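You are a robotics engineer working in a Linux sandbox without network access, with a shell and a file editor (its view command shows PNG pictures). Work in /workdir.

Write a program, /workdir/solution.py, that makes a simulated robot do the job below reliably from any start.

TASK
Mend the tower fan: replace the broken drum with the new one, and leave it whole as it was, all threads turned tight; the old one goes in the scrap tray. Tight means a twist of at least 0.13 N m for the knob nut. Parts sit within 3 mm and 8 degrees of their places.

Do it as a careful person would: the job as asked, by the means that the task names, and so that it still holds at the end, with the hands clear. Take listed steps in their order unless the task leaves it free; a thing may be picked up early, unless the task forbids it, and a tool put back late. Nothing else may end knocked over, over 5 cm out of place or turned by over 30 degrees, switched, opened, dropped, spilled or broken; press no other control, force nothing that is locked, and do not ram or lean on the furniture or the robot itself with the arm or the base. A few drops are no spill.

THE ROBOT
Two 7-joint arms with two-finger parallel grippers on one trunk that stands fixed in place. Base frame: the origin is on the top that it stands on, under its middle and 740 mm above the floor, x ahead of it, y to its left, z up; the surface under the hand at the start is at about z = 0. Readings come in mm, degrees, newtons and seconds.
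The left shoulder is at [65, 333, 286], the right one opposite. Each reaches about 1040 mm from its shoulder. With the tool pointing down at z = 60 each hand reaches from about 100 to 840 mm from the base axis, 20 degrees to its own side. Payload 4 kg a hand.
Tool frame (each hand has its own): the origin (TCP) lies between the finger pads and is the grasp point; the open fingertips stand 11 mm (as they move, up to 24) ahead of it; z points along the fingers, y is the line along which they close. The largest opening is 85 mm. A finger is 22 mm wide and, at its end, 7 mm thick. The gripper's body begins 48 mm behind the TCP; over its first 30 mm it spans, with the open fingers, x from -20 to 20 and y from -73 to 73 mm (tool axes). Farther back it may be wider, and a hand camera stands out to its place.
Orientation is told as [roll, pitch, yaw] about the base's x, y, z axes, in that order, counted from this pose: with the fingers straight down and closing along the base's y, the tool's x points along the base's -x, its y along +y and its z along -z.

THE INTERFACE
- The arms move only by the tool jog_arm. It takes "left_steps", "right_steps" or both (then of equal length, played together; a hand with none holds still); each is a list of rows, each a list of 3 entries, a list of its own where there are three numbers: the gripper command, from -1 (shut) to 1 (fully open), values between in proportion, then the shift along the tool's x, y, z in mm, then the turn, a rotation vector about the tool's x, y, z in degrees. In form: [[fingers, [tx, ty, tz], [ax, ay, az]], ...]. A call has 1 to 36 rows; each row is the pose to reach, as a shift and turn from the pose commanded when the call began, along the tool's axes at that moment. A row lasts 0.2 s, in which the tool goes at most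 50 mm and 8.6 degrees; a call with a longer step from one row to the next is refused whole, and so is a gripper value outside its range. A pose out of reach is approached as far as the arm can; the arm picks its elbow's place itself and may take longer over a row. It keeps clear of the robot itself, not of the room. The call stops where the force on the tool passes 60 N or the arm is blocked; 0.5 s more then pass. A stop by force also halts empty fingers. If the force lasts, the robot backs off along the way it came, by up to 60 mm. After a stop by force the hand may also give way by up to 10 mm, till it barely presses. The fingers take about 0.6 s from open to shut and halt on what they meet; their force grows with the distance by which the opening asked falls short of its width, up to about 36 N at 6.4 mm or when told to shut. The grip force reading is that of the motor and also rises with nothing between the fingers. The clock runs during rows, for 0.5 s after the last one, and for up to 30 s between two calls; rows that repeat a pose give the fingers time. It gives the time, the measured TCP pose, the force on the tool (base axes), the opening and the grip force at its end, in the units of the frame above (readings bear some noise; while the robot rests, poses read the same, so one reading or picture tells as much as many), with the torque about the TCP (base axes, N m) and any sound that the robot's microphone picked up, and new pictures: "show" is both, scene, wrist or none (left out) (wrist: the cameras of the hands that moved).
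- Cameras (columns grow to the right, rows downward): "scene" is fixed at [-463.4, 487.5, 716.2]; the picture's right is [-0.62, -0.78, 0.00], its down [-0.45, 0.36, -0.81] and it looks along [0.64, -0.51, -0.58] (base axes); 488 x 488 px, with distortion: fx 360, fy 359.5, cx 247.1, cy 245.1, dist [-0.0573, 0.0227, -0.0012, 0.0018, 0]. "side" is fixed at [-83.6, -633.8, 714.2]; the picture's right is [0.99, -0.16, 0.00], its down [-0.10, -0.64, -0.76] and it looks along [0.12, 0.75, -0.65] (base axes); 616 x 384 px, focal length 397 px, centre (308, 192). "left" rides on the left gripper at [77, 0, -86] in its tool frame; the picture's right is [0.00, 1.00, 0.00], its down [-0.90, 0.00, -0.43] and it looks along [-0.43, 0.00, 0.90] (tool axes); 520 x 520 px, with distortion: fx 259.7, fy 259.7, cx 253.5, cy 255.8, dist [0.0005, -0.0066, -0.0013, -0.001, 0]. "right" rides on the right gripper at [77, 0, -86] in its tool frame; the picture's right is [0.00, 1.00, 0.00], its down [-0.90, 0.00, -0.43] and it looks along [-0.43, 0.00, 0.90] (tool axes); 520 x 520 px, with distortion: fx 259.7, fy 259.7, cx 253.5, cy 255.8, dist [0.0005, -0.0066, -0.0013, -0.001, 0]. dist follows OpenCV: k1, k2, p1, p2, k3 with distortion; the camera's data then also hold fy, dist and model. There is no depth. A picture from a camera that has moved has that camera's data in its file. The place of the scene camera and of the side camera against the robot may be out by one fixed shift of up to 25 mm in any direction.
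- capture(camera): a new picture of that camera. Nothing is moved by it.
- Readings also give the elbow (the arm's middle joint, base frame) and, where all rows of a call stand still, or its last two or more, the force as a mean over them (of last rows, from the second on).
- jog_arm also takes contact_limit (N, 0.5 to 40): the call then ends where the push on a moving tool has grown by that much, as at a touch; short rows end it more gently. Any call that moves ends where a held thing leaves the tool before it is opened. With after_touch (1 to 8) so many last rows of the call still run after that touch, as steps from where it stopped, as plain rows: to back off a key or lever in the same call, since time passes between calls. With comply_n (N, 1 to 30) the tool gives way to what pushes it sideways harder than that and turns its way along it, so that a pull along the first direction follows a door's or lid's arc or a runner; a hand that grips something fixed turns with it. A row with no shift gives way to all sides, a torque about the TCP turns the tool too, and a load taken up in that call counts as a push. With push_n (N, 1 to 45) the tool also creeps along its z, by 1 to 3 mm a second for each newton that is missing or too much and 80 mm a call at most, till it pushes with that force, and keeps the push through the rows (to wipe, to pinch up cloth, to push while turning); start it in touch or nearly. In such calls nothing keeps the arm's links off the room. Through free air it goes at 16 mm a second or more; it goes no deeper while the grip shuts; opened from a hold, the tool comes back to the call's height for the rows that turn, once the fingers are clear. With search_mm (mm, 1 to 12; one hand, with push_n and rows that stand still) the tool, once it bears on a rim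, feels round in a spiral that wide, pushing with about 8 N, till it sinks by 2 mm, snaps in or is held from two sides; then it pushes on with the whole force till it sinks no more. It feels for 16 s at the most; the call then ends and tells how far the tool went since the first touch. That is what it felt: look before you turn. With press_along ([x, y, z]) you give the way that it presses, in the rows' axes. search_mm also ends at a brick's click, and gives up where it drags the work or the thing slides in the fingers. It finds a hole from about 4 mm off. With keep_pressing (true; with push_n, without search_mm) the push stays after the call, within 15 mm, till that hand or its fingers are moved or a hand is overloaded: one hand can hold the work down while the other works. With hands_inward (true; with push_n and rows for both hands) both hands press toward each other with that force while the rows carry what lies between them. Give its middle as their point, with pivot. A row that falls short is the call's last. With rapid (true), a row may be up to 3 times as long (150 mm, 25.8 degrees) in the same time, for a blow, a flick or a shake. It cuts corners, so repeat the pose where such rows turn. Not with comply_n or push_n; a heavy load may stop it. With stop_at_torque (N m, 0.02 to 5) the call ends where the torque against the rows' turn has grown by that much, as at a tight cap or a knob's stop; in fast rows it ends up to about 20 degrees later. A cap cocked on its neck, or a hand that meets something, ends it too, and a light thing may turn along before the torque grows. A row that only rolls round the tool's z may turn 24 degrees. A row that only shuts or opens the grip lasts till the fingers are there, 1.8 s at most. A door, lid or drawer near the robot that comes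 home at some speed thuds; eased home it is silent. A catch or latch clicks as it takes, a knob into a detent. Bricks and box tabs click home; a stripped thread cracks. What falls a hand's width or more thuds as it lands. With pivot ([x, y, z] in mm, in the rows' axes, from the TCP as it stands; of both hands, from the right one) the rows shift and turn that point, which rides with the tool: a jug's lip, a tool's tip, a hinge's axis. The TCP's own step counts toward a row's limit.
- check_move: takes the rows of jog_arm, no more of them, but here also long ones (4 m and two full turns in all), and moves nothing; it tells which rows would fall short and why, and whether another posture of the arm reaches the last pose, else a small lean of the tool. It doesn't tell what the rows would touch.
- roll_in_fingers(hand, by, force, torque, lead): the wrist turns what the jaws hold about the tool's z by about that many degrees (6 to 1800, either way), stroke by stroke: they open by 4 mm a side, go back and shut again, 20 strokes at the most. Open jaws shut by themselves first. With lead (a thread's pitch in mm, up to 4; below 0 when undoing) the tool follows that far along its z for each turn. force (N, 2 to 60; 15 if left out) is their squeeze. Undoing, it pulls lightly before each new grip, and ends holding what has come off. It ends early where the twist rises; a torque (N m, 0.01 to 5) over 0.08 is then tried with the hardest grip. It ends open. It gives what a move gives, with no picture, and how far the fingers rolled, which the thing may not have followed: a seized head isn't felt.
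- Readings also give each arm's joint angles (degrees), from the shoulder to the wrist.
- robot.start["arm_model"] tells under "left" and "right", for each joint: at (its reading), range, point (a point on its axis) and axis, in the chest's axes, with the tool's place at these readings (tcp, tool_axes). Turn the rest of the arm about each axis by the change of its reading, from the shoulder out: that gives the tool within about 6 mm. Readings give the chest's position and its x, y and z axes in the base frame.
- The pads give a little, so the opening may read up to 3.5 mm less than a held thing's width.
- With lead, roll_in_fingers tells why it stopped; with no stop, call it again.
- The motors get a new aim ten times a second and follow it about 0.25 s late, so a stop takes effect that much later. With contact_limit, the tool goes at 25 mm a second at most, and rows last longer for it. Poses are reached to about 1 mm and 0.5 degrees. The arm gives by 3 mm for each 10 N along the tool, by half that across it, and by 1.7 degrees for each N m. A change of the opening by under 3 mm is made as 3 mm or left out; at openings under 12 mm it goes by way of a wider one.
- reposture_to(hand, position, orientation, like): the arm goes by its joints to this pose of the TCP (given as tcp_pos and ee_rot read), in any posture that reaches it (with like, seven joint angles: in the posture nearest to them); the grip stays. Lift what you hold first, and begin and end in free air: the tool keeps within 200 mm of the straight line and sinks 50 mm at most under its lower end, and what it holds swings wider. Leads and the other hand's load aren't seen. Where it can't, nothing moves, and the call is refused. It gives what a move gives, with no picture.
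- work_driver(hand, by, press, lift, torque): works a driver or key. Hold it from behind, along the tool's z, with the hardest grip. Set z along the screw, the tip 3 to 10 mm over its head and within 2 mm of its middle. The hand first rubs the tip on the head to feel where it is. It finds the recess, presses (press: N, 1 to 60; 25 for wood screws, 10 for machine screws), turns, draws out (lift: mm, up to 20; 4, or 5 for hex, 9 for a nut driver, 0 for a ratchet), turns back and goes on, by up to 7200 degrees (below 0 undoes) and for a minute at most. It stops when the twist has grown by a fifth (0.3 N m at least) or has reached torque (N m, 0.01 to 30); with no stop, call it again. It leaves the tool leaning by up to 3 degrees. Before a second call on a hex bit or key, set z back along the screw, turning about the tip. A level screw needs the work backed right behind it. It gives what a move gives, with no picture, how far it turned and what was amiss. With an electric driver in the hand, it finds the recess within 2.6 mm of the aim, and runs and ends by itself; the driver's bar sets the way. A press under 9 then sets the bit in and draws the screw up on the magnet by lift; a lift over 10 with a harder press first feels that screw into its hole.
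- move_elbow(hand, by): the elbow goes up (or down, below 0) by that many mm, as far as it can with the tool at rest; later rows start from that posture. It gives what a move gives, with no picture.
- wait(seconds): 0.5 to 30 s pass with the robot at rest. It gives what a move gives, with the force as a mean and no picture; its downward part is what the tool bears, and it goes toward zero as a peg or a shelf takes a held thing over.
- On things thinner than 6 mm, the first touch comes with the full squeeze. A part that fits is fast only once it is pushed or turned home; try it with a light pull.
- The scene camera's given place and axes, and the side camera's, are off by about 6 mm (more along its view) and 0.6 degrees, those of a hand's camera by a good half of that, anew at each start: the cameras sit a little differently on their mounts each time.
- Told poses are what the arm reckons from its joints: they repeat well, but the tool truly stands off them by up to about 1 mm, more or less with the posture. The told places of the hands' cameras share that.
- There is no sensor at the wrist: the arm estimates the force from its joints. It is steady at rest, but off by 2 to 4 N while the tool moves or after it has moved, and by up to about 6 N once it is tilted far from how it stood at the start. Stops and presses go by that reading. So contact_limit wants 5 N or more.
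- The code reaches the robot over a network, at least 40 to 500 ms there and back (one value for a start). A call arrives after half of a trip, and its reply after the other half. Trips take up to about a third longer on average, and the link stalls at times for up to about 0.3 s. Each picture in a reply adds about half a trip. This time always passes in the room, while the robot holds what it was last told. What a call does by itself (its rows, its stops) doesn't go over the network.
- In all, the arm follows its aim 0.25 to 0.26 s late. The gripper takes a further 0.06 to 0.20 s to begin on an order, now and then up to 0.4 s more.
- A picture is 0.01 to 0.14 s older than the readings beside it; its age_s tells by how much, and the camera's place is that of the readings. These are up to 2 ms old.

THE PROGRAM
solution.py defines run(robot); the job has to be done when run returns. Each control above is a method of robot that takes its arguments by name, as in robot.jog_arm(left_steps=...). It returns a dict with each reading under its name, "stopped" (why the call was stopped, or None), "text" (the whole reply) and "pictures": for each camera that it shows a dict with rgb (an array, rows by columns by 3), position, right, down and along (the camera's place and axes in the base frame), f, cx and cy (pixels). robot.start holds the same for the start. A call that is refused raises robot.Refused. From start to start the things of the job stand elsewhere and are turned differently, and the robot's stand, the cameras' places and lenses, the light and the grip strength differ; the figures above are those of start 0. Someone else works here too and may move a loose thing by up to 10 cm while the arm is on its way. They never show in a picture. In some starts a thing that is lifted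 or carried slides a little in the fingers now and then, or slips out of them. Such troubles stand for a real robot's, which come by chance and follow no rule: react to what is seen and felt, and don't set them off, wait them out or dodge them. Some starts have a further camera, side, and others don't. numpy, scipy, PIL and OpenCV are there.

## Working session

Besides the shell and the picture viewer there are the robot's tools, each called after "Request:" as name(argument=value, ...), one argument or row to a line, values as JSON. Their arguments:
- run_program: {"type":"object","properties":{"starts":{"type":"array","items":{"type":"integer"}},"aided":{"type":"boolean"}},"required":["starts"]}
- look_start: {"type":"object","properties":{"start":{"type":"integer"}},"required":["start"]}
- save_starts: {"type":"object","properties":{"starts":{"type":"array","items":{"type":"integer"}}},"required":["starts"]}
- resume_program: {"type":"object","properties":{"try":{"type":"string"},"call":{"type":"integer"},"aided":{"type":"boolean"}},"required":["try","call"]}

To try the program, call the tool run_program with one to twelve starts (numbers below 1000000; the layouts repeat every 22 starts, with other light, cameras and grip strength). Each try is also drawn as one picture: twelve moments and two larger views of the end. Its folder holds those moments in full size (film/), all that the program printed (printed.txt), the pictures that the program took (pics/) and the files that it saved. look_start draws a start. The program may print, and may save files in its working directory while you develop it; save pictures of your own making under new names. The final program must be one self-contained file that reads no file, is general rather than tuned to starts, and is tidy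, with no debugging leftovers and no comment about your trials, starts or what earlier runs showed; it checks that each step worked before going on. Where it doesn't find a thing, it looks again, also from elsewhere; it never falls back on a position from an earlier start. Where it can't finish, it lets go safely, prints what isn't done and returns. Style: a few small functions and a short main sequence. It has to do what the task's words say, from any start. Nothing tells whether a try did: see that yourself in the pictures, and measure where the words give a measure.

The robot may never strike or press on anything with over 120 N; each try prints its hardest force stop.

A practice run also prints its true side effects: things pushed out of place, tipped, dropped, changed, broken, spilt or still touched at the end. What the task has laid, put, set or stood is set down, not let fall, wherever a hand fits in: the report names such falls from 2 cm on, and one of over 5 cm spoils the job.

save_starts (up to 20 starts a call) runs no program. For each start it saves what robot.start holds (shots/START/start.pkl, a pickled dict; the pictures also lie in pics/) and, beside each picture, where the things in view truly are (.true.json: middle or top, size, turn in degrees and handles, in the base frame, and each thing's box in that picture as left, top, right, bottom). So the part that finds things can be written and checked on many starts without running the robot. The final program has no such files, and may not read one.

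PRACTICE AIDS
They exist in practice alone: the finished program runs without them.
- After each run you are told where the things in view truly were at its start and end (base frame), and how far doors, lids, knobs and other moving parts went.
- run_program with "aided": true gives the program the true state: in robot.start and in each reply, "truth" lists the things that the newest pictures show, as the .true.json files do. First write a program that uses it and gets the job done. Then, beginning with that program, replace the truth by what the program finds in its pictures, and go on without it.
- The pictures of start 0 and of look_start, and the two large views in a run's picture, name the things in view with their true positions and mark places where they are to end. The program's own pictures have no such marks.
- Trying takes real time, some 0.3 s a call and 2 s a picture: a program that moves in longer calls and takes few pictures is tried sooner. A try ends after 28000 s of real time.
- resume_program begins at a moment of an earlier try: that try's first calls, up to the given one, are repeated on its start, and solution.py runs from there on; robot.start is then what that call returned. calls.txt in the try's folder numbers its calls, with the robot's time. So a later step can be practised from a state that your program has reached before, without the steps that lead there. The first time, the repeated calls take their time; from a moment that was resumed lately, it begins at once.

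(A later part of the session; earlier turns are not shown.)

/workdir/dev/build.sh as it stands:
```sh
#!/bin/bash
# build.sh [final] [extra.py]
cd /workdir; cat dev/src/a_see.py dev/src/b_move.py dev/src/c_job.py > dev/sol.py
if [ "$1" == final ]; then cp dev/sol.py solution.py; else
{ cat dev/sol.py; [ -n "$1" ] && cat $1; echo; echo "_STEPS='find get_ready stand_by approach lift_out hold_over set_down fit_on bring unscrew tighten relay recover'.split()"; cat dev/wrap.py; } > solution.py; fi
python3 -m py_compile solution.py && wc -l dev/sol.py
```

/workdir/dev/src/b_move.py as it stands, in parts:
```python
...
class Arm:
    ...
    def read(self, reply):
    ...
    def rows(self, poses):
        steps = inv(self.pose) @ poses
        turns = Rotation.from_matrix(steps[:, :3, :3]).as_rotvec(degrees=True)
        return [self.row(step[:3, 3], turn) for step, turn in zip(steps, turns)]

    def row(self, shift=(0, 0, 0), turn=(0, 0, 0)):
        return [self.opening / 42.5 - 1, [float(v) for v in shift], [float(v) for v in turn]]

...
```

```bash
cd /workdir; cat dev/src/c_job.py; cat dev/wrap.py
```

```text
# ---------------------------------------------------------------- the job

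LEVEL = (8, 8, 0, 0, 0, 0)
HEADINGS = np.arange(0, 360, 10)
BACK = frame((0, 0, -HOVER))


class Job:
    def __init__(self, robot):
        self.fan = Thing("fan", "white", [(2, 0), (8, 6), (8, 16), (6, 20), (2, 22)], box=(40, 40))
        self.tray = Thing("scrap tray", "red", [(6, 0), (9, 3), (9, 28)], box=(66, 51))
        self.old = Thing("broken drum", "brown", [(21, 0), (21, 90)], bore=3.4, seat=31, grip=85)
        self.new = Thing("new drum", "blue", [(21, 0), (21, 90)], bore=3.4, seat=31, grip=85)
        self.sleeve = Thing("sleeve", "white", [(29, 0), (29, 106)], bore=25, seat=22, grip=98)
        self.plate = Thing("top plate", "teal", [(24.8, 0), (28, 4), (29, 5), (29, 12.5), (27.5, 14)],
                           bore=3.4, seat=124, grip=25)
        self.knob = Thing("knob nut", "dark", [(15.8, 0), (15.8, 16), (15, 17)], seat=138, grip=27.5)
        self.stack = [self.old, self.sleeve, self.plate, self.knob]     # what is on the fan, from below
        self.room = Room(robot, [self.fan, self.tray, self.new, *self.stack])
        self.worker = self.stroke = None    # the arm that works at the fan, and the headings it can sweep there

    # ---- finding things

    def put_fan(self, pose):
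        self.fan.pose = pose
        for part in self.stack:
            part.pose = pose @ frame((0, 0, part.seat))

    def likeness(self, thing, view, poses, play=0.25):
        """How much the view looks as if the thing stood at each pose; the fan counts with its top."""
        tops = [p for p in self.stack[-2:] if p is not self.sleeve] if thing is self.fan else []
        scores = [view.match(p, poses @ frame((0, 0, p.seat)), play) for p in tops]
        return np.mean(scores + [view.match(thing, poses, play)], 0)

    def scan(self, thing, view, near, reach):
        poses = frame(lattice(near, reach, 6))
        best = poses[self.likeness(thing, view, poses).argmax()]
        if not thing.round:
            poses = frame(lattice(best[:3, 3], 15, 5)[:, None], np.arange(0, 180, 5)).reshape(-1, 4, 4)
            best = poses[self.likeness(thing, view, poses, 0.1).argmax()]
        return best

    def sight(self, thing, view, near=None):
        """Seek a thing in a view, where it was and then round about; note its pose if it is there."""
        near = thing.pose[:3, 3] if near is None else near
        for start in ([] if thing.pose is None else [thing.pose]) + [None]:
            start = self.scan(thing, view, near, 140) if start is None else start
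            (pose,), (share,) = fit([view], [thing], [start], [(8, 8, 0, 0, 0, 0 if thing.round else 6)])
            if share > 0.42 and self.likeness(thing, view, pose[None])[0] > 0.25:
                break
        else:
            return False
        if thing.pose is not None:
            period = 1 if thing.round else 90 if thing is self.fan else 180
            pose = pose @ frame(yaw=period * round(bearing((inv(pose) @ thing.pose)[:3, 0]) / period))
        if thing is self.fan:
            self.put_fan(pose @ frame(yaw=button_turn(view, pose) or 0))
        else:
            thing.pose = pose @ frame(yaw=louvre_turn(view, pose)) if thing is self.sleeve else pose
        return True

    def look_over(self, point):
        """Take a picture of a point on the bench from high up, with the hand that does it best."""
        poses = np.concatenate([tool(point, HEADINGS, pitch) @ frame((x, 0, -back))
                                for pitch, x, back in ((0, 0, 320), (0, 90, 320), (0, -90, 320), (25, -60, 350))])
        arms = [arm for arm in self.room.arms if not arm.held]
        costs = np.array([self.room.cost(arm, poses, arm.width) + self.effort(arm, poses) for arm in arms])
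        which, best = np.unravel_index(costs.argmin(), costs.shape)
        if costs.min() < BLOCKED:
            self.room.go(arms[which], poses[best])
        return self.room.look(arms[which].name)

    def find(self, thing, views=None):
        """Search the bench for a thing: likely places first, then those not yet looked at."""
        room = self.room
        views = views or [room.look(name) for name in room.fixed_cameras + [arm.name for arm in room.arms]]
        places = frame(lattice((100, 0, 0), 760, 12))
        posts = room.posts()[:6]
        free = (norm(places[:, None, :2, 3] - posts[:, :2], axis=2) - posts[:, 2]).min(1) > thing.radius / 2
        places = places[free & (room.bench.room[room.bench.index(places[:, :3, 3])] > 30)]
        likely = np.max([self.likeness(thing, view, places) for view in views], 0)
        centre = frame((200, 0, 0)) if thing.pose is None else thing.pose
        unseen = np.ones(len(places))
        for _ in range(8):
            guess = places[((np.maximum(likely, 0.3) - apart(places, centre) / 3000) * unseen).argmax()]
            view = self.look_over(guess[:3, 3])
            if self.sight(thing, view, guess[:3, 3]):
                return
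            unseen = np.minimum(unseen, apart(places, guess) / 250)
            likely = np.maximum(likely, self.likeness(thing, view, places))
        raise Trouble(f"the {thing.name} is not to be found")

    def sight_part(self, part, view):
        """Sight a part; one on the fan by way of the fan."""
        return self.sight(self.fan if part in self.stack else part, view)

    def measure_in_hand(self, arm, view):
        """See how the held part sits between the fingers."""
        part = arm.held
        tilt = 2 if part.height > 40 else 0
        (pose,), (share,) = fit([view], [part], [arm.pose @ arm.in_hand], [(3, 3, 3, tilt, tilt, 0)])
        if share < 0.3:
            raise Trouble(f"the {part.name} doesn't show in the hand")
        if part is self.sleeve:
            pose = pose @ frame(yaw=louvre_turn(view, pose))
        arm.in_hand = inv(arm.pose) @ pose

    # ---- choosing hands, grasps and places

    def effort(self, arm, poses):
        """A small cost for the way to each pose."""
        turn = abs(wrap(bearing(poses[..., :3, 1]) - bearing(arm.pose[:3, 1])))
        return turn / 300 + apart(poses, arm.pose) / 500

    def lift(self, part, place):
        """How far a part has to go straight up from a place to be clear."""
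        return ROD_TOP + 18 - part.seat if self.host(place) is self.fan else 50

    def host(self, place):
        """The fan or the tray, if the place is on or in it."""
        for thing, reach in ((self.fan, 10), (self.tray, 60)):
            if apart(place, thing.pose).max() < reach:
                return thing
        return None

    def site_cost(self, arm, part, places, grasps):
        """The cost of taking or leaving a part at each place with each grasp."""
        host, at = self.host(places), places[:, None] @ grasps
        skip = [part, host] + (self.stack if host is self.fan else [])
        stages = np.stack([at, at @ BACK, raised(at, self.lift(part, places))])
        return self.room.cost(arm, stages, min(2 * part.radius + 24, 85), skip).max(0)

    def on_fan(self, part):
        return (self.fan.pose @ frame((0, 0, part.seat)))[None], np.zeros(1)

    def in_tray(self, part):
        points = np.array([(x, y, 4) for x in (-24, 0, 24) for y in (-12, 0, 12)])
        return self.tray.pose @ frame(points), norm(points[:, :2], axis=1) / 25

    def on_bench(self, part):
        """Bare spots, with a cost for being far from the fan or in the way of other things."""
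        bench, points = self.room.bench, lattice((100, 0, 0), 760, 25)
        posts = self.room.posts([part])
        space = (norm(points[:, None, :2] - posts[:, :2], axis=2) - posts[:, 2]).min(1)
        space = np.minimum(space, depth_in(bench.bare)[bench.index(points)]) - part.radius
        points, space = points[space > 15], space[space > 15]
        cost = norm(points - self.fan.pose[:3, 3], axis=1) / 300 + 3 * shortfall(space, 45)
        if part.height > 40:
            for thing in (self.fan, self.tray, self.new):
                if thing is not part:
                    cost += 12 * shortfall(apart(frame(points), thing.pose), 170)
        best = np.argsort(cost)[:150]
        if not len(best):
            raise Trouble(f"there is no room for the {part.name}")
        return frame(points[best]), cost[best]

    def ways(self, part, at_fan):
        """The hands and grasps that come into question, with a cost for the slant."""
        for arm in [self.worker] if at_fan else self.room.arms:
            for pitch in (0,) if at_fan or part.height < 40 else (0, 25, 45, -25):
                yield arm, tool((0, 0, part.grip - abs(pitch) / 15), HEADINGS, pitch), abs(pitch) / 25

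    def plan(self, part, goal):
        """The cost, hand and grasp of the best way to bring the part to the goal in one go."""
        places, extra = goal(part)
        to_fan, options = goal == self.on_fan, []
        for arm, grasps, slant in self.ways(part, to_fan or part in self.stack):
            take = self.site_cost(arm, part, part.pose[None], grasps)[0] + self.effort(arm, part.pose @ grasps)
            if take.min() < BLOCKED:
                keyed = to_fan and part in (self.sleeve, self.plate)
                leave = self.site_cost(arm, part, places, grasps if keyed else grasps[::3]) + extra[:, None]
                total = take + slant + (leave[0] if keyed else leave.min())
                options.append((total.min(), arm, grasps[total.argmin()]))
        return min(options, key=lambda option: option[0], default=(np.inf, None, None))

    def relay(self, part, goal):
        """Spots on the bench from which some hand can bring the part on to the goal."""
        places, extra = goal(part)
        spots, cost = self.on_bench(part)
        last = [((self.site_cost(arm, part, places, grasps) + extra[:, None]).min() + slant, arm, grasps)
                for arm, grasps, slant in self.ways(part, goal == self.on_fan)]
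        leave, arm, grasps = min(last, key=lambda option: option[0])
        cost = cost + leave + self.site_cost(arm, part, spots, grasps[::3]).min(1)
        return lambda _: (spots, cost)

    def choose_worker(self):
        """Choose the arm that stands best at the fan, and the longest stroke that it has there."""
        options, headings = [], np.arange(-155, 156, 5)
        for arm in self.room.arms:
            azimuth = bearing(self.fan.pose[:3, 3] - arm.shoulder)
            points = self.fan.pose[:3, 3] + np.outer((165, 175, 118, 270), (0, 0, 1))
            costs = self.room.cost(arm, tool(points[:, None], azimuth + headings), 56, [self.fan, *self.stack])
            sweep = costs[:2].max(0)
            options += [(sweep[a:b + 1].max() + costs[:, a:b + 1].max(0).min() + 200 / (b - a), arm,
                         azimuth + headings[[a, b]]) for a in range(len(headings)) for b in range(a + 8, len(headings))]
        cost, self.worker, self.stroke = min(options, key=lambda option: option[0])
        if cost >= BLOCKED:
            raise Trouble("no hand can work at the fan")

    def calibrate(self):
        """Find where the worker's camera truly sits, by rolling it round over the fan."""
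        arm, views = self.worker, []
        low, high = self.stroke
        for heading, z in zip(np.linspace(high, low, 4), (280, 220, 280, 220)):
            self.room.go(arm, tool(self.fan.pose[:3, 3] + (0, 0, z), heading))
            views.append(self.room.look(arm.name))
            before = self.fan.pose
            if not self.sight(self.fan, views[-1]) or apart(before, self.fan.pose) > 15:
                raise Trouble("the fan isn't where it was")
        things = [self.fan] + [part for part in self.stack[-2:] if part is not self.sleeve][:1]
        poses, _ = fit(views, things, [t.pose for t in things], [(8, 8, 0, 0, 0, 6), LEVEL][:len(things)],
                       (4, 4, 4, 0.4, 0.4, 0.4))
        self.put_fan(poses[0])

    # ---- taking and leaving

    def approach(self, arm, part, grasp):
        """Bring the open fingers round the part, looking at it on the way."""
        arm.opening = min(2 * part.radius + 24, 85)
        target = part.pose @ grasp
        self.room.go(arm, target @ BACK, [target])
        if not self.sight_part(part, self.room.look(arm.name)):
            self.find(self.fan if part in self.stack else part)
            raise Trouble(f"the {part.name} has been moved")
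        if apart(part.pose @ grasp, target) > 15:
            raise Trouble(f"the {part.name} has been moved")
        target[:3, 3] = (part.pose @ grasp)[:3, 3]
        arm.line(target @ frame((0, 0, -45)))
        if arm.line(target @ frame((0, 0, -4)), 5, contact_limit=8):
            arm.line(target @ BACK)
            raise Trouble(f"the fingers meet something at the {part.name}")
        arm.settle(target, 0.7)

    def close_on(self, arm, part):
        arm.grip(0)
        if abs(arm.width + 1 - 2 * part.radius) > 4:
            self.let_go(arm, part)
            raise Trouble(f"the fingers missed the {part.name}")

    def let_go(self, arm, part):
        arm.grip(2 * part.radius + 24)
        arm.held = None
        arm.line(arm.pose @ BACK)

    def lift_out(self, arm, part):
        """Lift the gripped part clear, and see that it came along, and alone."""
        arm.held, arm.in_hand = part, inv(arm.pose) @ part.pose
        arm.line(raised(arm.pose, self.lift(part, part.pose)), 15)
        if part in self.stack:
            self.stack.remove(part)
        self.measure_in_hand(arm, self.room.look(arm.name))

    def hold_over(self, arm, goal):
        """Carry the held part to just over the best place of the goal; gives that place."""
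        part = arm.held
        for _ in range(4):
            places, extra = goal(part)
            keyed = goal == self.on_fan and part in (self.sleeve, self.plate)
            turns = frame(yaw=np.zeros(1) if keyed else HEADINGS)
            grasps = turns @ inv(arm.in_hand)
            cost = self.site_cost(arm, part, places, grasps) + extra[:, None] + self.effort(arm, places[:, None] @ grasps)
            i, j = np.unravel_index(cost.argmin(), cost.shape)
            if cost.min() >= BLOCKED:
                raise Trouble(f"the hand can't set the {part.name} down there")
            target, host = places[i] @ grasps[j], self.host(places[i])
            self.room.go(arm, raised(target, self.lift(part, places[i])), [target])
            view = self.room.look(arm.name)
            self.measure_in_hand(arm, view)
            if host is None:
                return places[i] @ turns[j]
            before = host.pose
            if not self.sight(host, view):
                raise Trouble(f"the {host.name} has been moved")
            if apart(before, host.pose) < 15 and abs(bearing((inv(before) @ host.pose)[:3, 0])) < 15:
                return goal(part)[0][i] @ turns[j]
        raise Trouble(f"the {host.name} doesn't stay in its place")

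    def height_left(self, arm, place):
        return (arm.pose @ arm.in_hand)[2, 3] - place[2, 3]

    def set_down(self, arm, place):
        """Lower the held part until it stands."""
        target = place @ inv(arm.in_hand)
        arm.line(raised(target, 35))
        arm.line(raised(target, -4), 5, contact_limit=6)
        if self.height_left(arm, place) > 5:
            arm.line(raised(target, 50))
            raise Trouble(f"something is under the {arm.held.name}")

    def fit_on(self, arm, place):
        """Lower the held part over the rod on to its seat; the knob, on to the start of its thread."""
        part, target = arm.held, place @ inv(arm.in_hand)
        tip = ROD_TOP - part.seat
        home = 8 if part is self.knob else 2
        arm.line(raised(target, tip + 6))
        arm.settle(raised(target, tip + 2.5))
        for _ in range(3):
            arm.line(raised(arm.pose, -3 - self.height_left(arm, place)), 5, contact_limit=7)
            left = self.height_left(arm, place)
            if left < home:
                return
            if part is self.sleeve and left < 8:
                for angle in (14, -28, 14):
                    if self.height_left(arm, place) >= home:
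                        arm.jog(arm.roll_rows(angle, 2), push_n=6, stop_at_torque=0.25)
            else:
                arm.jog([arm.row()] * 2, push_n=8, search_mm=3)
            if self.height_left(arm, place) < home:
                return
        arm.line(raised(target, tip + 18))
        raise Trouble(f"the {part.name} doesn't go home")

    def leave(self, arm, goal):
        """Bring the held part to the goal and see that it is there."""
        part = arm.held
        place = self.hold_over(arm, goal)
        if goal == self.on_fan:
            self.fit_on(arm, place)
            self.stack.append(part)
        else:
            self.set_down(arm, place)
        part.pose = place
        if part is self.knob and goal == self.on_fan:
            arm.held = None
            return
        self.let_go(arm, part)
        if not self.sight_part(part, self.room.look(arm.name)):
            raise Trouble(f"the {part.name} isn't where it was set down")

    def bring(self, part, goal):
        """Bring a part to the goal, by way of a spot on the bench where one grasp can't do it."""
        for _ in range(3):
            cost, arm, grasp = self.plan(part, goal)
            stage = goal
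            if cost > 6 and goal != self.on_bench:
                stop = self.relay(part, goal)
                first = self.plan(part, stop)
                if first[0] + 2 < cost:
                    (cost, arm, grasp), stage = first, stop
            if cost >= BLOCKED:
                break
            self.approach(arm, part, grasp)
            self.close_on(arm, part)
            self.lift_out(arm, part)
            self.leave(arm, stage)
            if stage == goal:
                return
        raise Trouble(f"no hand can bring the {part.name} to its place")

    # ---- the knob nut

    def swing_back(self, arm, heading, height):
        """Open the fingers, roll back to the heading and grip the knob again, standing at height."""
        arm.line(raised(arm.pose, 1 + max(arm.force[2], 0) * 0.25))
        arm.grip(2 * self.knob.radius + 14)
        middle = self.stroke.mean()
        now = middle + wrap(bearing(arm.pose[:3, 1]) + 90 - middle)
        arm.jog(arm.roll_rows(heading - now, rise=height + self.knob.grip - arm.pose[2, 3]))
        arm.settle(tool(self.fan.pose[:3, 3] + (0, 0, height + self.knob.grip), heading), 1.2)
        self.close_on(arm, self.knob)

    def take_knob(self, heading):
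        self.approach(self.worker, self.knob, inv(self.knob.pose) @ tool(
            self.knob.pose[:3, 3] + (0, 0, self.knob.grip), heading))
        self.close_on(self.worker, self.knob)

    def unscrew(self):
        """Undo the knob nut, pressing lightly so that the fan stays put, and lay it aside."""
        arm, (low, high), turned = self.worker, self.stroke, 0
        self.room.go(arm, tool(self.fan.pose[:3, 3] + (0, 0, 235), low),
                     tool(self.fan.pose[:3, 3] + (0, 0, 170), np.linspace(low, high, 8)))
        self.take_knob(low)
        while True:
            arm.jog(arm.roll_rows(high - low), push_n=9)
            turned += high - low
            height = self.knob.seat + min(turned / 360, 6)
            if turned > 6.4 * 360:
                break
            self.swing_back(arm, low, height)
        self.knob.pose = raised(self.fan.pose, height)
        self.lift_out(arm, self.knob)
        self.leave(arm, self.on_bench)

    def tighten(self):
        """Run the knob nut down its thread, which it stands on, until it holds against the twist."""
        arm, (low, high), turned = self.worker, self.stroke, 0
        while turned < 10 * 360:
            middle = self.stroke.mean()
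            before = middle + wrap(bearing(arm.pose[:3, 1]) + 90 - middle)
            span = min(before - low, 310 if turned < 4 * 360 else 200)
            stopped = span > 10 and arm.jog(arm.roll_rows(-span, 13 if turned < 4 * 360 else 6), push_n=9, stop_at_torque=0.3)
            after = middle + wrap(bearing(arm.pose[:3, 1]) + 90 - middle)
            turned += before - after
            if stopped and before - after < 20:
                self.let_go(arm, self.knob)
                return
            if after - low < 30:
                self.swing_back(arm, high, self.knob.seat + max(6 - turned / 360, 0))
        raise Trouble("the knob nut doesn't tighten")


def persist(step, *arguments):
    """Do a step, again if it meets with trouble."""
    for attempt in range(4):
        try:
            return step(*arguments)
        except Trouble as trouble:
            print("again:", trouble)
            if attempt == 3:
                raise


def run(robot):
    job = Job(robot)
    try:
        for arm in job.room.arms:
            job.room.get_ready(arm)
        for thing in (job.tray, job.new, job.fan):
            job.find(thing, job.room.first_views)
        job.choose_worker()
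        job.calibrate()
        job.unscrew()
        for part, goal in ((job.plate, job.on_bench), (job.sleeve, job.on_bench), (job.old, job.in_tray),
                           (job.new, job.on_fan), (job.sleeve, job.on_fan), (job.plate, job.on_fan),
                           (job.knob, job.on_fan)):
            job.bring(part, goal)
        job.tighten()
        job.room.look(job.worker.name)
        job.room.stand_by(job.worker)
    except Trouble as trouble:
        print("Not done:", trouble)


# ======== development wrapper (not part of the final program) ========
import time as _time, json as _json, traceback as _tb, pickle as _pk
_LOG=open('log.txt','w'); _T={'t':0,'n':0,'truth':{},'cpu':0}
_NAMES={'fan':'tower fan foot','scrap tray':'scrap tray','broken drum':'broken drum','new drum':'drum','sleeve':'louvre sleeve','top plate':'top plate','knob nut':'knob nut'}
def _log(*a): print('%6.1f #%d'%(_T['t'],_T['n']),*a,file=_LOG,flush=True)
def _r(v,n=1): return np.round(np.asarray(v,float),n).tolist()
def _p(P): return None if P is None else '%s y%.1f t%.1f'%(_r(P[:3,3]),bearing(P[:3,0]),np.degrees(np.arccos(min(1,abs(P[2,2])))))
def _tr(t):
    x=_T['truth'].get(_NAMES[t.name])
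    return '' if not x else 'TRUE %s z%s y%s t%s'%(x['centre'][:2],x['foot_top_z'][0],x['yaw'],x['tilt'])
class _Proxy:
    def __init__(s,r): s._r=r; s.start=r.start; s.Refused=r.Refused; _T['truth'].update({t['name']:t for t in r.start.get('truth',[]) if 'centre' in t})
    def __getattr__(s,n):
        f=getattr(s._r,n)
        def g(**k):
            r=f(**k); _T['n']+=1; _T['t']=r.get('time',_T['t'])
            if n=='capture':
                _T['truth'].update({t['name']:t for t in r.get('truth',[]) if 'centre' in t}); _log('   capture',k['camera'])
                if 'truth' in r: _json.dump(r['truth'],open('truth_%03d.json'%_T['n'],'w'))
            elif n=='check_move':
                if 'short' in r['text']: _log('   CHECK',r['text'][:260])
            else:
                h=k.get('hand') or ('left' if 'left_steps' in k else 'right'); rows=k.get(h+'_steps',[])
                ex=[l for l in r['text'].split('\n') if not l.startswith(('left_','right_','time','chest','left joints','right joints','stopped'))]
                _log('  ',n[:4],h[0],len(rows),{a:b for a,b in k.items() if a[-5:]!='steps' and a not in('show','hand')} or '',(_r(rows[-1][1]),_r(rows[-1][2],0)) if rows else '','->',r[h+'_tcp_pos'],r[h+'_ee_rot'],'F',r[h+'_force'],'Tz',r[h+'_wrist_torque'][2],'w',r[h+'_width'],'q',np.round(r[h+'_joint angles']).astype(int).tolist(),'STOP '+r['stopped'][:110] if r['stopped'] else '',ex or '')
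            return r
        return g
def _wrap(cls,name,after=None):
    f=getattr(cls,name)
    def g(s,*a,**k):
        if not after: _log('>',name,*[getattr(x,'name',getattr(x,'__name__','')) for x in a])
        t=_time.process_time()
        try: r=f(s,*a,**k)
        except Trouble as e: _log('! TROUBLE in',name,e); raise
        if after: _log('=',name,after(s,a,r),'cpu %.1f'%(_time.process_time()-t))
        return r
    setattr(cls,name,g)
_fit=fit
def fit(views,things,poses,*a,**k):
    r=_fit(views,things,poses,*a,**k); _log('   fit',[(t.name,_p(p),round(float(c),2)) for t,p,c in zip(things,*r)]); return r
for _n in _STEPS: 
    for _c in(Job,Room):
        if hasattr(_c,_n): _wrap(_c,_n)
_wrap(Job,'sight',lambda s,a,r:'%s %s %s %s'%(a[0].name,bool(r),_p(a[0].pose),_tr(a[0])))
_wrap(Job,'measure_in_hand',lambda s,a,r:'%s %s inhand %s %s'%(a[0].held.name,_p(a[0].pose@a[0].in_hand),_p(a[0].in_hand),_tr(a[0].held)))
_wrap(Job,'plan',lambda s,a,r:'%s cost %.1f %s %s'%(a[0].name,r[0],r[1] and r[1].name,_p(r[2])))
_wrap(Job,'choose_worker',lambda s,a,r:'%s %s'%(s.worker.name,_r(s.stroke)))
_wrap(Job,'calibrate',lambda s,a,r:'%s %s %s %s'%(_r(s.worker.mount[:3,3]),_r(Rotation.from_matrix(s.worker.mount[:3,:3]).as_rotvec(degrees=True),2),_p(s.fan.pose),_tr(s.fan)))
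_wrap(Room,'route',lambda s,a,r:'%s %d rows to %s maxcost %.1f'%(a[0].name,len(r),_r(a[0].polar(a[1]),0),s.cost(a[0],r,a[0].width,other_stays=True).max()))
_run=run
def run(robot):
    t=_time.time()
    try: _run(_Proxy(robot))
    except Exception: _log(_tb.format_exc()); print(_tb.format_exc()[-300:])
    _log('END real %.0f cpu %.0f'%(_time.time()-t,_time.process_time()))
```

```bash
cd /workdir; dev/build.sh
```

```text
987 dev/sol.py
```

Request:
run_program(
  starts=[1,0],
  aided=true,
)

```text
start 1: the program ran to its end; ended at 45 s after 31 calls; force stops 0; side effects: none; picture: runs/015_start1/film.png
truly, at the start (base frame, mm): tower fan foot middle [254.0, 89.0, 74.0], turned -174.0 degrees; drum middle [217.0, -101.0, 45.0], turned -71.0 degrees; louvre sleeve middle [254.0, 89.0, 75.0], turned -174.0 degrees; top plate middle [254.0, 89.0, 131.0], turned -174.0 degrees; knob nut middle [254.0, 89.0, 147.0], turned -174.0 degrees; broken drum middle [254.0, 89.0, 76.0], turned -174.0 degrees; scrap tray top [74.0, -174.0, 4.0], turned -70.0 degrees; tower fan leaflet middle [487.0, 24.0, 133.0], turned -84.0 degrees; scrap tray middle [74.0, -174.0, 14.0], turned -70.0 degrees
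truly, at the end (base frame, mm): tower fan foot middle [254.0, 89.0, 74.0], turned -174.0 degrees; drum middle [217.0, -101.0, 45.0], turned -71.0 degrees; louvre sleeve middle [254.0, 89.0, 75.0], turned -174.0 degrees; top plate middle [254.0, 89.0, 131.0], turned -174.0 degrees; knob nut middle [254.0, 89.0, 147.0], turned -174.0 degrees; broken drum middle [254.0, 89.0, 76.0], turned -174.0 degrees; scrap tray top [74.0, -174.0, 4.0], turned -70.0 degrees; tower fan leaflet middle [487.0, 24.0, 133.0], turned -84.0 degrees; scrap tray middle [74.0, -174.0, 14.0], turned -70.0 degrees
Not done: the right hand finds no way

start 0: the program ran to its end; ended at 48 s after 32 calls; force stops 0; side effects: none; picture: runs/015_start0/film.png
truly, at the start (base frame, mm): tower fan foot middle [159.0, 67.0, 74.0], turned -62.0 degrees; drum middle [112.0, 232.0, 45.0], turned -49.0 degrees; louvre sleeve middle [159.0, 67.0, 75.0], turned -62.0 degrees; top plate middle [159.0, 67.0, 131.0], turned -62.0 degrees; knob nut middle [159.0, 67.0, 147.0], turned -62.0 degrees; broken drum middle [159.0, 67.0, 76.0], turned -62.0 degrees; scrap tray top [31.0, -187.0, 4.0], turned -79.0 degrees; tower fan leaflet middle [393.0, 262.0, 133.0], turned -74.0 degrees; blower drum carton middle [450.0, -320.0, 55.0], turned -88.0 degrees
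truly, at the end (base frame, mm): tower fan foot middle [159.0, 67.0, 74.0], turned -62.0 degrees; drum middle [112.0, 232.0, 45.0], turned -49.0 degrees; louvre sleeve middle [159.0, 67.0, 75.0], turned -62.0 degrees; top plate middle [159.0, 67.0, 131.0], turned -62.0 degrees; knob nut middle [159.0, 67.0, 147.0], turned -62.0 degrees; scrap tray top [31.0, -187.0, 4.0], turned -79.0 degrees; tower fan leaflet middle [393.0, 262.0, 133.0], turned -74.0 degrees; scrap tray middle [31.0, -187.0, 14.0], turned -79.0 degrees
Not done: the right hand finds no way
```

```bash
cd /workdir; cut -c1-260 runs/015_start1/log.txt
```

```text
   0.0 #0 > get_ready left
   1.5 #1    jog_ l 2  ([-48.9, -10.5, 0.0], [0.0, 0.0, -0.0]) -> [427.8, 250.6, 346.6] [0.0, 0.2, 0.0] F [0.2, 1.1, 0.3] Tz 0.12 w 85.2 q [-41, 27, -81, 88, 26, 88, 140]  
   4.3 #2    move l 0 {'by': 250}  -> [427.2, 250.8, 347.8] [0.0, 0.0, 0.0] F [0.1, 1.1, -2.4] Tz -0.03 w 85.2 q [-10, 11, -28, 88, 5, 82, 163]  ['left hand out of reach, approached as far as the arm can: row 1']
   4.3 #2 > get_ready right
   4.3 #2 > find scrap tray 
   4.3 #2 = route right 4 rows to [35.0, 282.0, 292.0, 145.0, 25.0] maxcost 0.0 cpu 0.4
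   6.8 #4    jog_ r 4  ([78.0, -92.4, 34.7], [0.0, 25.0, 0.0]) -> [290.7, -168.2, 292.4] [0.3, 25.1, 0.2] F [2.3, -0.2, -0.9] Tz 0.19 w 85.2 q [15, 15, -12, 98, -8, 90, 155]  
   6.8 #5    capture right
   6.8 #5    fit [('scrap tray', '[80.3, -171.8, 0.0] y110.6 t0.0', 0.7)]
   6.8 #5 = sight scrap tray True [80.3, -171.8, 0.0] y110.6 t0.0 TRUE [74.0, -174.0] z0.0 y-70.0 t0 cpu 0.1
   6.8 #5 > find new drum 
   6.8 #5 = route right 7 rows to [13.0, 298.0, 292.0, 117.0, 25.0] maxcost 0.0 cpu 0.5
  10.1 #7    jog_ r 7  ([-53.7, -94.8, -25.0], [-21.0, -0.0, 45.0]) -> [349.7, -263.3, 292.1] [-0.1, 25.0, -50.3] F [1.6, 1.0, 1.5] Tz 0.19 w 85.2 q [-3, 12, 3, 102, -18, 85, 140]  
  10.1 #8    capture right
  10.1 #8    fit [('new drum', '[219.8, -103.3, 0.0] y0.0 t0.0', 0.86)]
  10.1 #8 = sight new drum True [219.8, -103.3, 0.0] y0.0 t0.0 TRUE [217.0, -101.0] z0.0 y-71.0 t0 cpu 0.1
  10.1 #8 > find fan 
  10.1 #8 = route left 6 rows to [-42.0, 385.0, 320.0, -138.0, 0.0] maxcost 0.2 cpu 0.2
  14.6 #10    jog_ l 6  ([81.2, -178.8, 27.8], [0.0, 0.0, 0.0]) -> [346.0, 71.9, 319.6] [0.1, -0.1, 0.0] F [-0.9, -0.5, -0.2] Tz 0.07 w 85.2 q [16, 13, -33, 91, 8, 78, 130]  
  14.6 #11    capture left
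  14.6 #11    fit [('fan', '[256.6, 90.0, 0.0] y5.5 t0.0', 0.44)]
  14.6 #11 = sight fan True [256.6, 90.0, 0.0] y5.5 t0.0 TRUE [254.0, 89.0] z0.0 y-174.0 t0 cpu 0.2
  14.6 #11 = choose_worker right [-90.1, 219.9] cpu 0.0
  14.6 #11 > stand_by left 
  14.6 #11 = route left 9 rows to [0.0, 380.0, 320.0, -135.0, 0.0] maxcost 0.1 cpu 0.7
  19.4 #13    jog_ l 9  ([-93.9, 258.2, 0.2], [0.0, 0.0, -45.0]) -> [440.2, 329.2, 319.6] [0.0, 0.1, 45.1] F [-3.0, 1.1, 0.9] Tz 0.0 w 85.2 q [-12, 11, -14, 92, 3, 77, 132]  
  19.4 #13 = route right 13 rows to [65.0, 464.0, 280.0, 155.0, 0.0] maxcost 0.1 cpu 0.7
  23.7 #15    jog_ r 13  ([295.1, 154.4, 150.7], [20.0, -20.0, -89.0]) -> [255.2, 90.8, 278.1] [-0.3, 0.0, 40.0] F [2.2, -0.8, -0.5] Tz 0.03 w 85.2 q [47, 25, -28, 82, 12, 75, 144]  
  23.7 #16    capture right
  23.7 #16    fit [('fan', '[256.8, 92.6, 0.0] y5.8 t0.0', 0.65)]
  23.7 #16 = sight fan True [256.8, 92.6, 0.0] y5.8 t0.0 TRUE [254.0, 89.0] z0.0 y-174.0 t0 cpu 0.1
  23.7 #16 = route right 14 rows to [65.0, 466.0, 220.0, 52.0, 0.0] maxcost 0.0 cpu 0.8
  28.6 #18    jog_ r 14  ([-2.4, 0.6, 58.1], [-0.0, 0.0, 103.0]) -> [257.3, 91.5, 219.9] [0.0, 0.0, -63.3] F [2.1, 0.4, 0.6] Tz -0.09 w 85.2 q [61, 26, -6, 90, 3, 64, 49]  
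  28.6 #19    capture right
  28.6 #19    fit [('fan', '[255.8, 87.4, 0.0] y6.2 t0.0', 0.64)]
  28.6 #19 = sight fan True [255.8, 87.4, 0.0] y96.2 t0.0 TRUE [254.0, 89.0] z0.0 y-174.0 t0 cpu 0.1
  28.6 #19 = route right 14 rows to [65.0, 461.0, 280.0, -52.0, 0.0] maxcost 0.0 cpu 1.0
  33.6 #21    jog_ r 14  ([-3.0, -3.2, -60.1], [0.0, 0.0, 103.0]) -> [255.7, 87.7, 280.8] [-0.1, 0.1, -167.0] F [0.6, -0.1, -1.3] Tz 0.08 w 85.2 q [76, 22, 17, 84, -6, 74, -46]  
  33.6 #22    capture right
  33.6 #22    fit [('fan', '[250.5, 89.7, 0.0] y96.1 t0.0', 0.72)]
  33.6 #22 = sight fan True [250.5, 89.7, 0.0] y96.1 t0.0 TRUE [254.0, 89.0] z0.0 y-174.0 t0 cpu 0.1
  33.6 #22 = route right 14 rows to [66.0, 461.0, 220.0, -156.0, 0.0] maxcost 0.0 cpu 1.0
  38.6 #24    jog_ r 14  ([-4.7, -3.1, 60.8], [-0.0, 0.0, 103.0]) -> [250.4, 90.1, 218.9] [0.0, 0.0, 90.1] F [0.4, -0.6, 0.2] Tz 0.09 w 85.2 q [91, 28, 39, 92, -19, 67, -138]  
  39.9 #25    move r 0 {'by': 250}  -> [250.5, 89.9, 219.5] [0.0, 0.0, 90.2] F [-0.1, -0.9, -0.8] Tz 0.07 w 85.2 q [86, 27, 30, 92, -14, 66, -142]  ['right hand out of reach, approached as far as the arm can: row 1']
  39.9 #26    capture right
  39.9 #26    fit [('fan', '[254.1, 93.8, 0.0] y95.7 t0.0', 0.7)]
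  39.9 #26 = sight fan True [254.1, 93.8, 0.0] y95.7 t0.0 TRUE [254.0, 89.0] z0.0 y-174.0 t0 cpu 0.0
  39.9 #26    fit [('fan', '[253.9, 90.5, 0.0] y95.9 t0.0', 0.71), ('top plate', '[254.0, 90.2, 124.0] y95.7 t0.0', 0.98)]
  39.9 #26 = calibrate [0.3, -0.1, -3.9] [0.34, -0.04, -0.0] [253.9, 90.5, 0.0] y95.9 t0.0 TRUE [254.0, 89.0] z0.0 y-174.0 t0 cpu 5.1
  39.9 #26 > unscrew
  39.9 #26 = route right 1 rows to [65.0, 463.0, 235.0, -155.0, 0.0] maxcost 0.0 cpu 0.6
  39.9 #27    CHECK right hand would fall short: row 7, 8, 9 (row 7: the arm would meet the robot's body; short by 0.0 mm and 74.0 degrees; another posture of the arm reaches the last pose)
  39.9 #27 = route right 1 rows to [65.0, 463.0, 235.0, -155.0, 0.0] maxcost 0.0 cpu 0.4
  39.9 #28    CHECK right hand would fall short: row 7, 8, 9 (row 7: the arm would meet the robot's body; short by 0.0 mm and 74.0 degrees; another posture of the arm reaches the last pose)
  43.5 #29    move r 0 {'by': 250}  -> [250.6, 90.0, 219.4] [0.0, 0.0, 90.2] F [0.6, -1.4, -0.7] Tz -0.07 w 85.2 q [73, 25, 11, 91, -5, 64, -151]  ['right hand out of reach, approached as far as the arm can: row 1']
  43.5 #29 = route right 1 rows to [65.0, 463.0, 235.0, -155.0, 0.0] maxcost 0.0 cpu 0.4
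  43.5 #30    CHECK right hand would fall short: row 7, 8, 9 (row 7: the arm would meet the robot's body; short by 0.0 mm and 74.0 degrees; another posture of the arm reaches the last pose)
  43.5 #30 = route right 1 rows to [65.0, 463.0, 235.0, -155.0, 0.0] maxcost 0.0 cpu 0.8
  43.5 #31    CHECK right hand would fall short: row 7, 8, 9 (row 7: the arm would meet the robot's body; short by 0.0 mm and 74.0 degrees; another posture of the arm reaches the last pose)
  43.5 #31 ! TROUBLE in unscrew the right hand finds no way
  43.5 #31 END real 116 cpu 13
```

```bash
cd /workdir; python3 - <<'E'
p='dev/src/b_move.py'; s=open(p).read()
s=s.replace("""        turns = Rotation.from_matrix(steps[:, :3, :3]).as_rotvec(degrees=True)
        return""","""        turns = Rotation.from_matrix(steps[:, :3, :3]).as_rotvec(degrees=True)
        for before, turn in zip(turns, turns[1:]):
            if norm(turn - before) > 180:
                turn *= 1 - 360 / norm(turn)
        return""")
open(p,'w').write(s)
E
dev/build.sh
```

```text
990 dev/sol.py
```

Request:
run_program(
  starts=[1,0,3,13],
  aided=true,
)

```text
start 1: the program ran to its end; ended at 181 s after 78 calls; force stops 0; side effects: none; picture: runs/016_start1/film.png
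truly, at the start (base frame, mm): tower fan foot middle [254.0, 89.0, 74.0], turned -174.0 degrees; drum middle [217.0, -101.0, 45.0], turned -71.0 degrees; louvre sleeve middle [254.0, 89.0, 75.0], turned -174.0 degrees; top plate middle [254.0, 89.0, 131.0], turned -174.0 degrees; knob nut middle [254.0, 89.0, 147.0], turned -174.0 degrees; broken drum middle [254.0, 89.0, 76.0], turned -174.0 degrees; scrap tray top [74.0, -174.0, 4.0], turned -70.0 degrees; tower fan leaflet middle [487.0, 24.0, 133.0], turned -84.0 degrees; scrap tray middle [74.0, -174.0, 14.0], turned -70.0 degrees
truly, at the end (base frame, mm): tower fan foot middle [255.0, 92.0, 74.0], turned -172.0 degrees; drum middle [217.0, -101.0, 45.0], turned -71.0 degrees; louvre sleeve middle [255.0, 92.0, 75.0], turned -172.0 degrees; top plate middle [254.0, 92.0, 131.0], turned -172.0 degrees; knob nut middle [254.0, 92.0, 153.0], turned -165.0 degrees; broken drum middle [254.0, 92.0, 76.0], turned -172.0 degrees; scrap tray top [74.0, -174.0, 4.0], turned -70.0 degrees; tower fan leaflet middle [487.0, 24.0, 133.0], turned -84.0 degrees; scrap tray middle [74.0, -174.0, 14.0], turned -70.0 degrees
**k); _T['n']+=1; _T['t']=r.get('time',_T['t'])
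           ~~~~~~~~~~~~^^
Refused: row 1 steps farther than a row can; nothing moved

start 0: the program ran to its end; ended at 223 s after 95 calls; force stops 0; side effects: tw top is still touched; picture: runs/016_start0/film.png
truly, at the start (base frame, mm): tower fan foot middle [159.0, 67.0, 74.0], turned -62.0 degrees; drum middle [112.0, 232.0, 45.0], turned -49.0 degrees; louvre sleeve middle [159.0, 67.0, 75.0], turned -62.0 degrees; top plate middle [159.0, 67.0, 131.0], turned -62.0 degrees; knob nut middle [159.0, 67.0, 147.0], turned -62.0 degrees; broken drum middle [159.0, 67.0, 76.0], turned -62.0 degrees; scrap tray top [31.0, -187.0, 4.0], turned -79.0 degrees; tower fan leaflet middle [393.0, 262.0, 133.0], turned -74.0 degrees; blower drum carton middle [450.0, -320.0, 55.0], turned -88.0 degrees
truly, at the end (base frame, mm): tower fan foot middle [161.0, 68.0, 74.0], turned -63.0 degrees; drum middle [112.0, 232.0, 45.0], turned -49.0 degrees; louvre sleeve middle [161.0, 68.0, 75.0], turned -63.0 degrees; top plate middle [161.0, 67.0, 173.0], turned -62.0 degrees; knob nut middle [48.0, 125.0, 9.0], turned -119.0 degrees; broken drum middle [161.0, 68.0, 76.0], turned -63.0 degrees; scrap tray top [31.0, -187.0, 4.0], turned -79.0 degrees; tower fan leaflet middle [393.0, 262.0, 133.0], turned -74.0 degrees; scrap tray middle [31.0, -187.0, 14.0], turned -79.0 degrees
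Not done: the hand can't set the top plate down there

start 3: the program ran to its end; ended at 2 s after 2 calls; force stops 0; side effects: none; picture: runs/016_start3/film.png
truly, at the start (base frame, mm): tower fan foot middle [233.0, -200.0, 74.0], turned -23.0 degrees; drum middle [49.0, -152.0, 45.0], turned 145.0 degrees; louvre sleeve middle [233.0, -200.0, 75.0], turned -23.0 degrees; top plate middle [233.0, -200.0, 131.0], turned -23.0 degrees; knob nut middle [233.0, -200.0, 147.0], turned -23.0 degrees; broken drum middle [233.0, -200.0, 76.0], turned -23.0 degrees; scrap tray top [363.0, -390.0, 4.0], turned 171.0 degrees; tower fan leaflet middle [395.0, -86.0, 133.0], turned -49.0 degrees; scrap tray middle [363.0, -390.0, 14.0], turned 171.0 degrees
truly, at the end (base frame, mm): tower fan foot middle [233.0, -200.0, 74.0], turned -23.0 degrees; drum middle [49.0, -152.0, 45.0], turned 145.0 degrees; louvre sleeve middle [233.0, -200.0, 75.0], turned -23.0 degrees; top plate middle [233.0, -200.0, 131.0], turned -23.0 degrees; knob nut middle [233.0, -200.0, 147.0], turned -23.0 degrees; broken drum middle [233.0, -200.0, 76.0], turned -23.0 degrees; scrap tray top [363.0, -390.0, 4.0], turned 171.0 degrees; tower fan leaflet middle [395.0, -86.0, 133.0], turned -49.0 degrees; scrap tray middle [363.0, -390.0, 14.0], turned 171.0 degrees
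**k); _T['n']+=1; _T['t']=r.get('time',_T['t'])
           ~~~~~~~~~~~~^^
Refused: row 4 steps farther than a row can; nothing moved

start 13: the program ran to its end; ended at 216 s after 101 calls; force stops 0; side effects: tw top is still touched; picture: runs/016_start13/film.png
truly, at the start (base frame, mm): tower fan foot middle [321.0, -248.0, 74.0], turned -28.0 degrees; drum middle [187.0, -312.0, 45.0], turned 82.0 degrees; louvre sleeve middle [321.0, -248.0, 75.0], turned -28.0 degrees; top plate middle [321.0, -248.0, 131.0], turned -28.0 degrees; knob nut middle [321.0, -248.0, 147.0], turned -28.0 degrees; broken drum middle [321.0, -248.0, 76.0], turned -28.0 degrees; scrap tray top [260.0, -516.0, 4.0], turned -142.0 degrees; tower fan leaflet middle [520.0, -195.0, 133.0], turned -89.0 degrees; scrap tray middle [260.0, -516.0, 14.0], turned -142.0 degrees; blower drum carton middle [500.0, -720.0, 55.0], turned -88.0 degrees
truly, at the end (base frame, mm): tower fan foot middle [321.0, -251.0, 74.0], turned -25.0 degrees; drum middle [187.0, -312.0, 45.0], turned 82.0 degrees; louvre sleeve middle [322.0, -250.0, 75.0], turned -25.0 degrees; top plate middle [322.0, -250.0, 174.0], turned -25.0 degrees; knob nut middle [300.0, -126.0, 9.0], turned -69.0 degrees; broken drum middle [322.0, -250.0, 76.0], turned -25.0 degrees; scrap tray top [260.0, -516.0, 4.0], turned -142.0 degrees; tower fan leaflet middle [520.0, -195.0, 133.0], turned -89.0 degrees; scrap tray middle [260.0, -516.0, 14.0], turned -142.0 degrees; blower drum carton middle [500.0, -720.0, 55.0], turned -88.0 degrees
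Not done: the hand can't set the top plate down there
```

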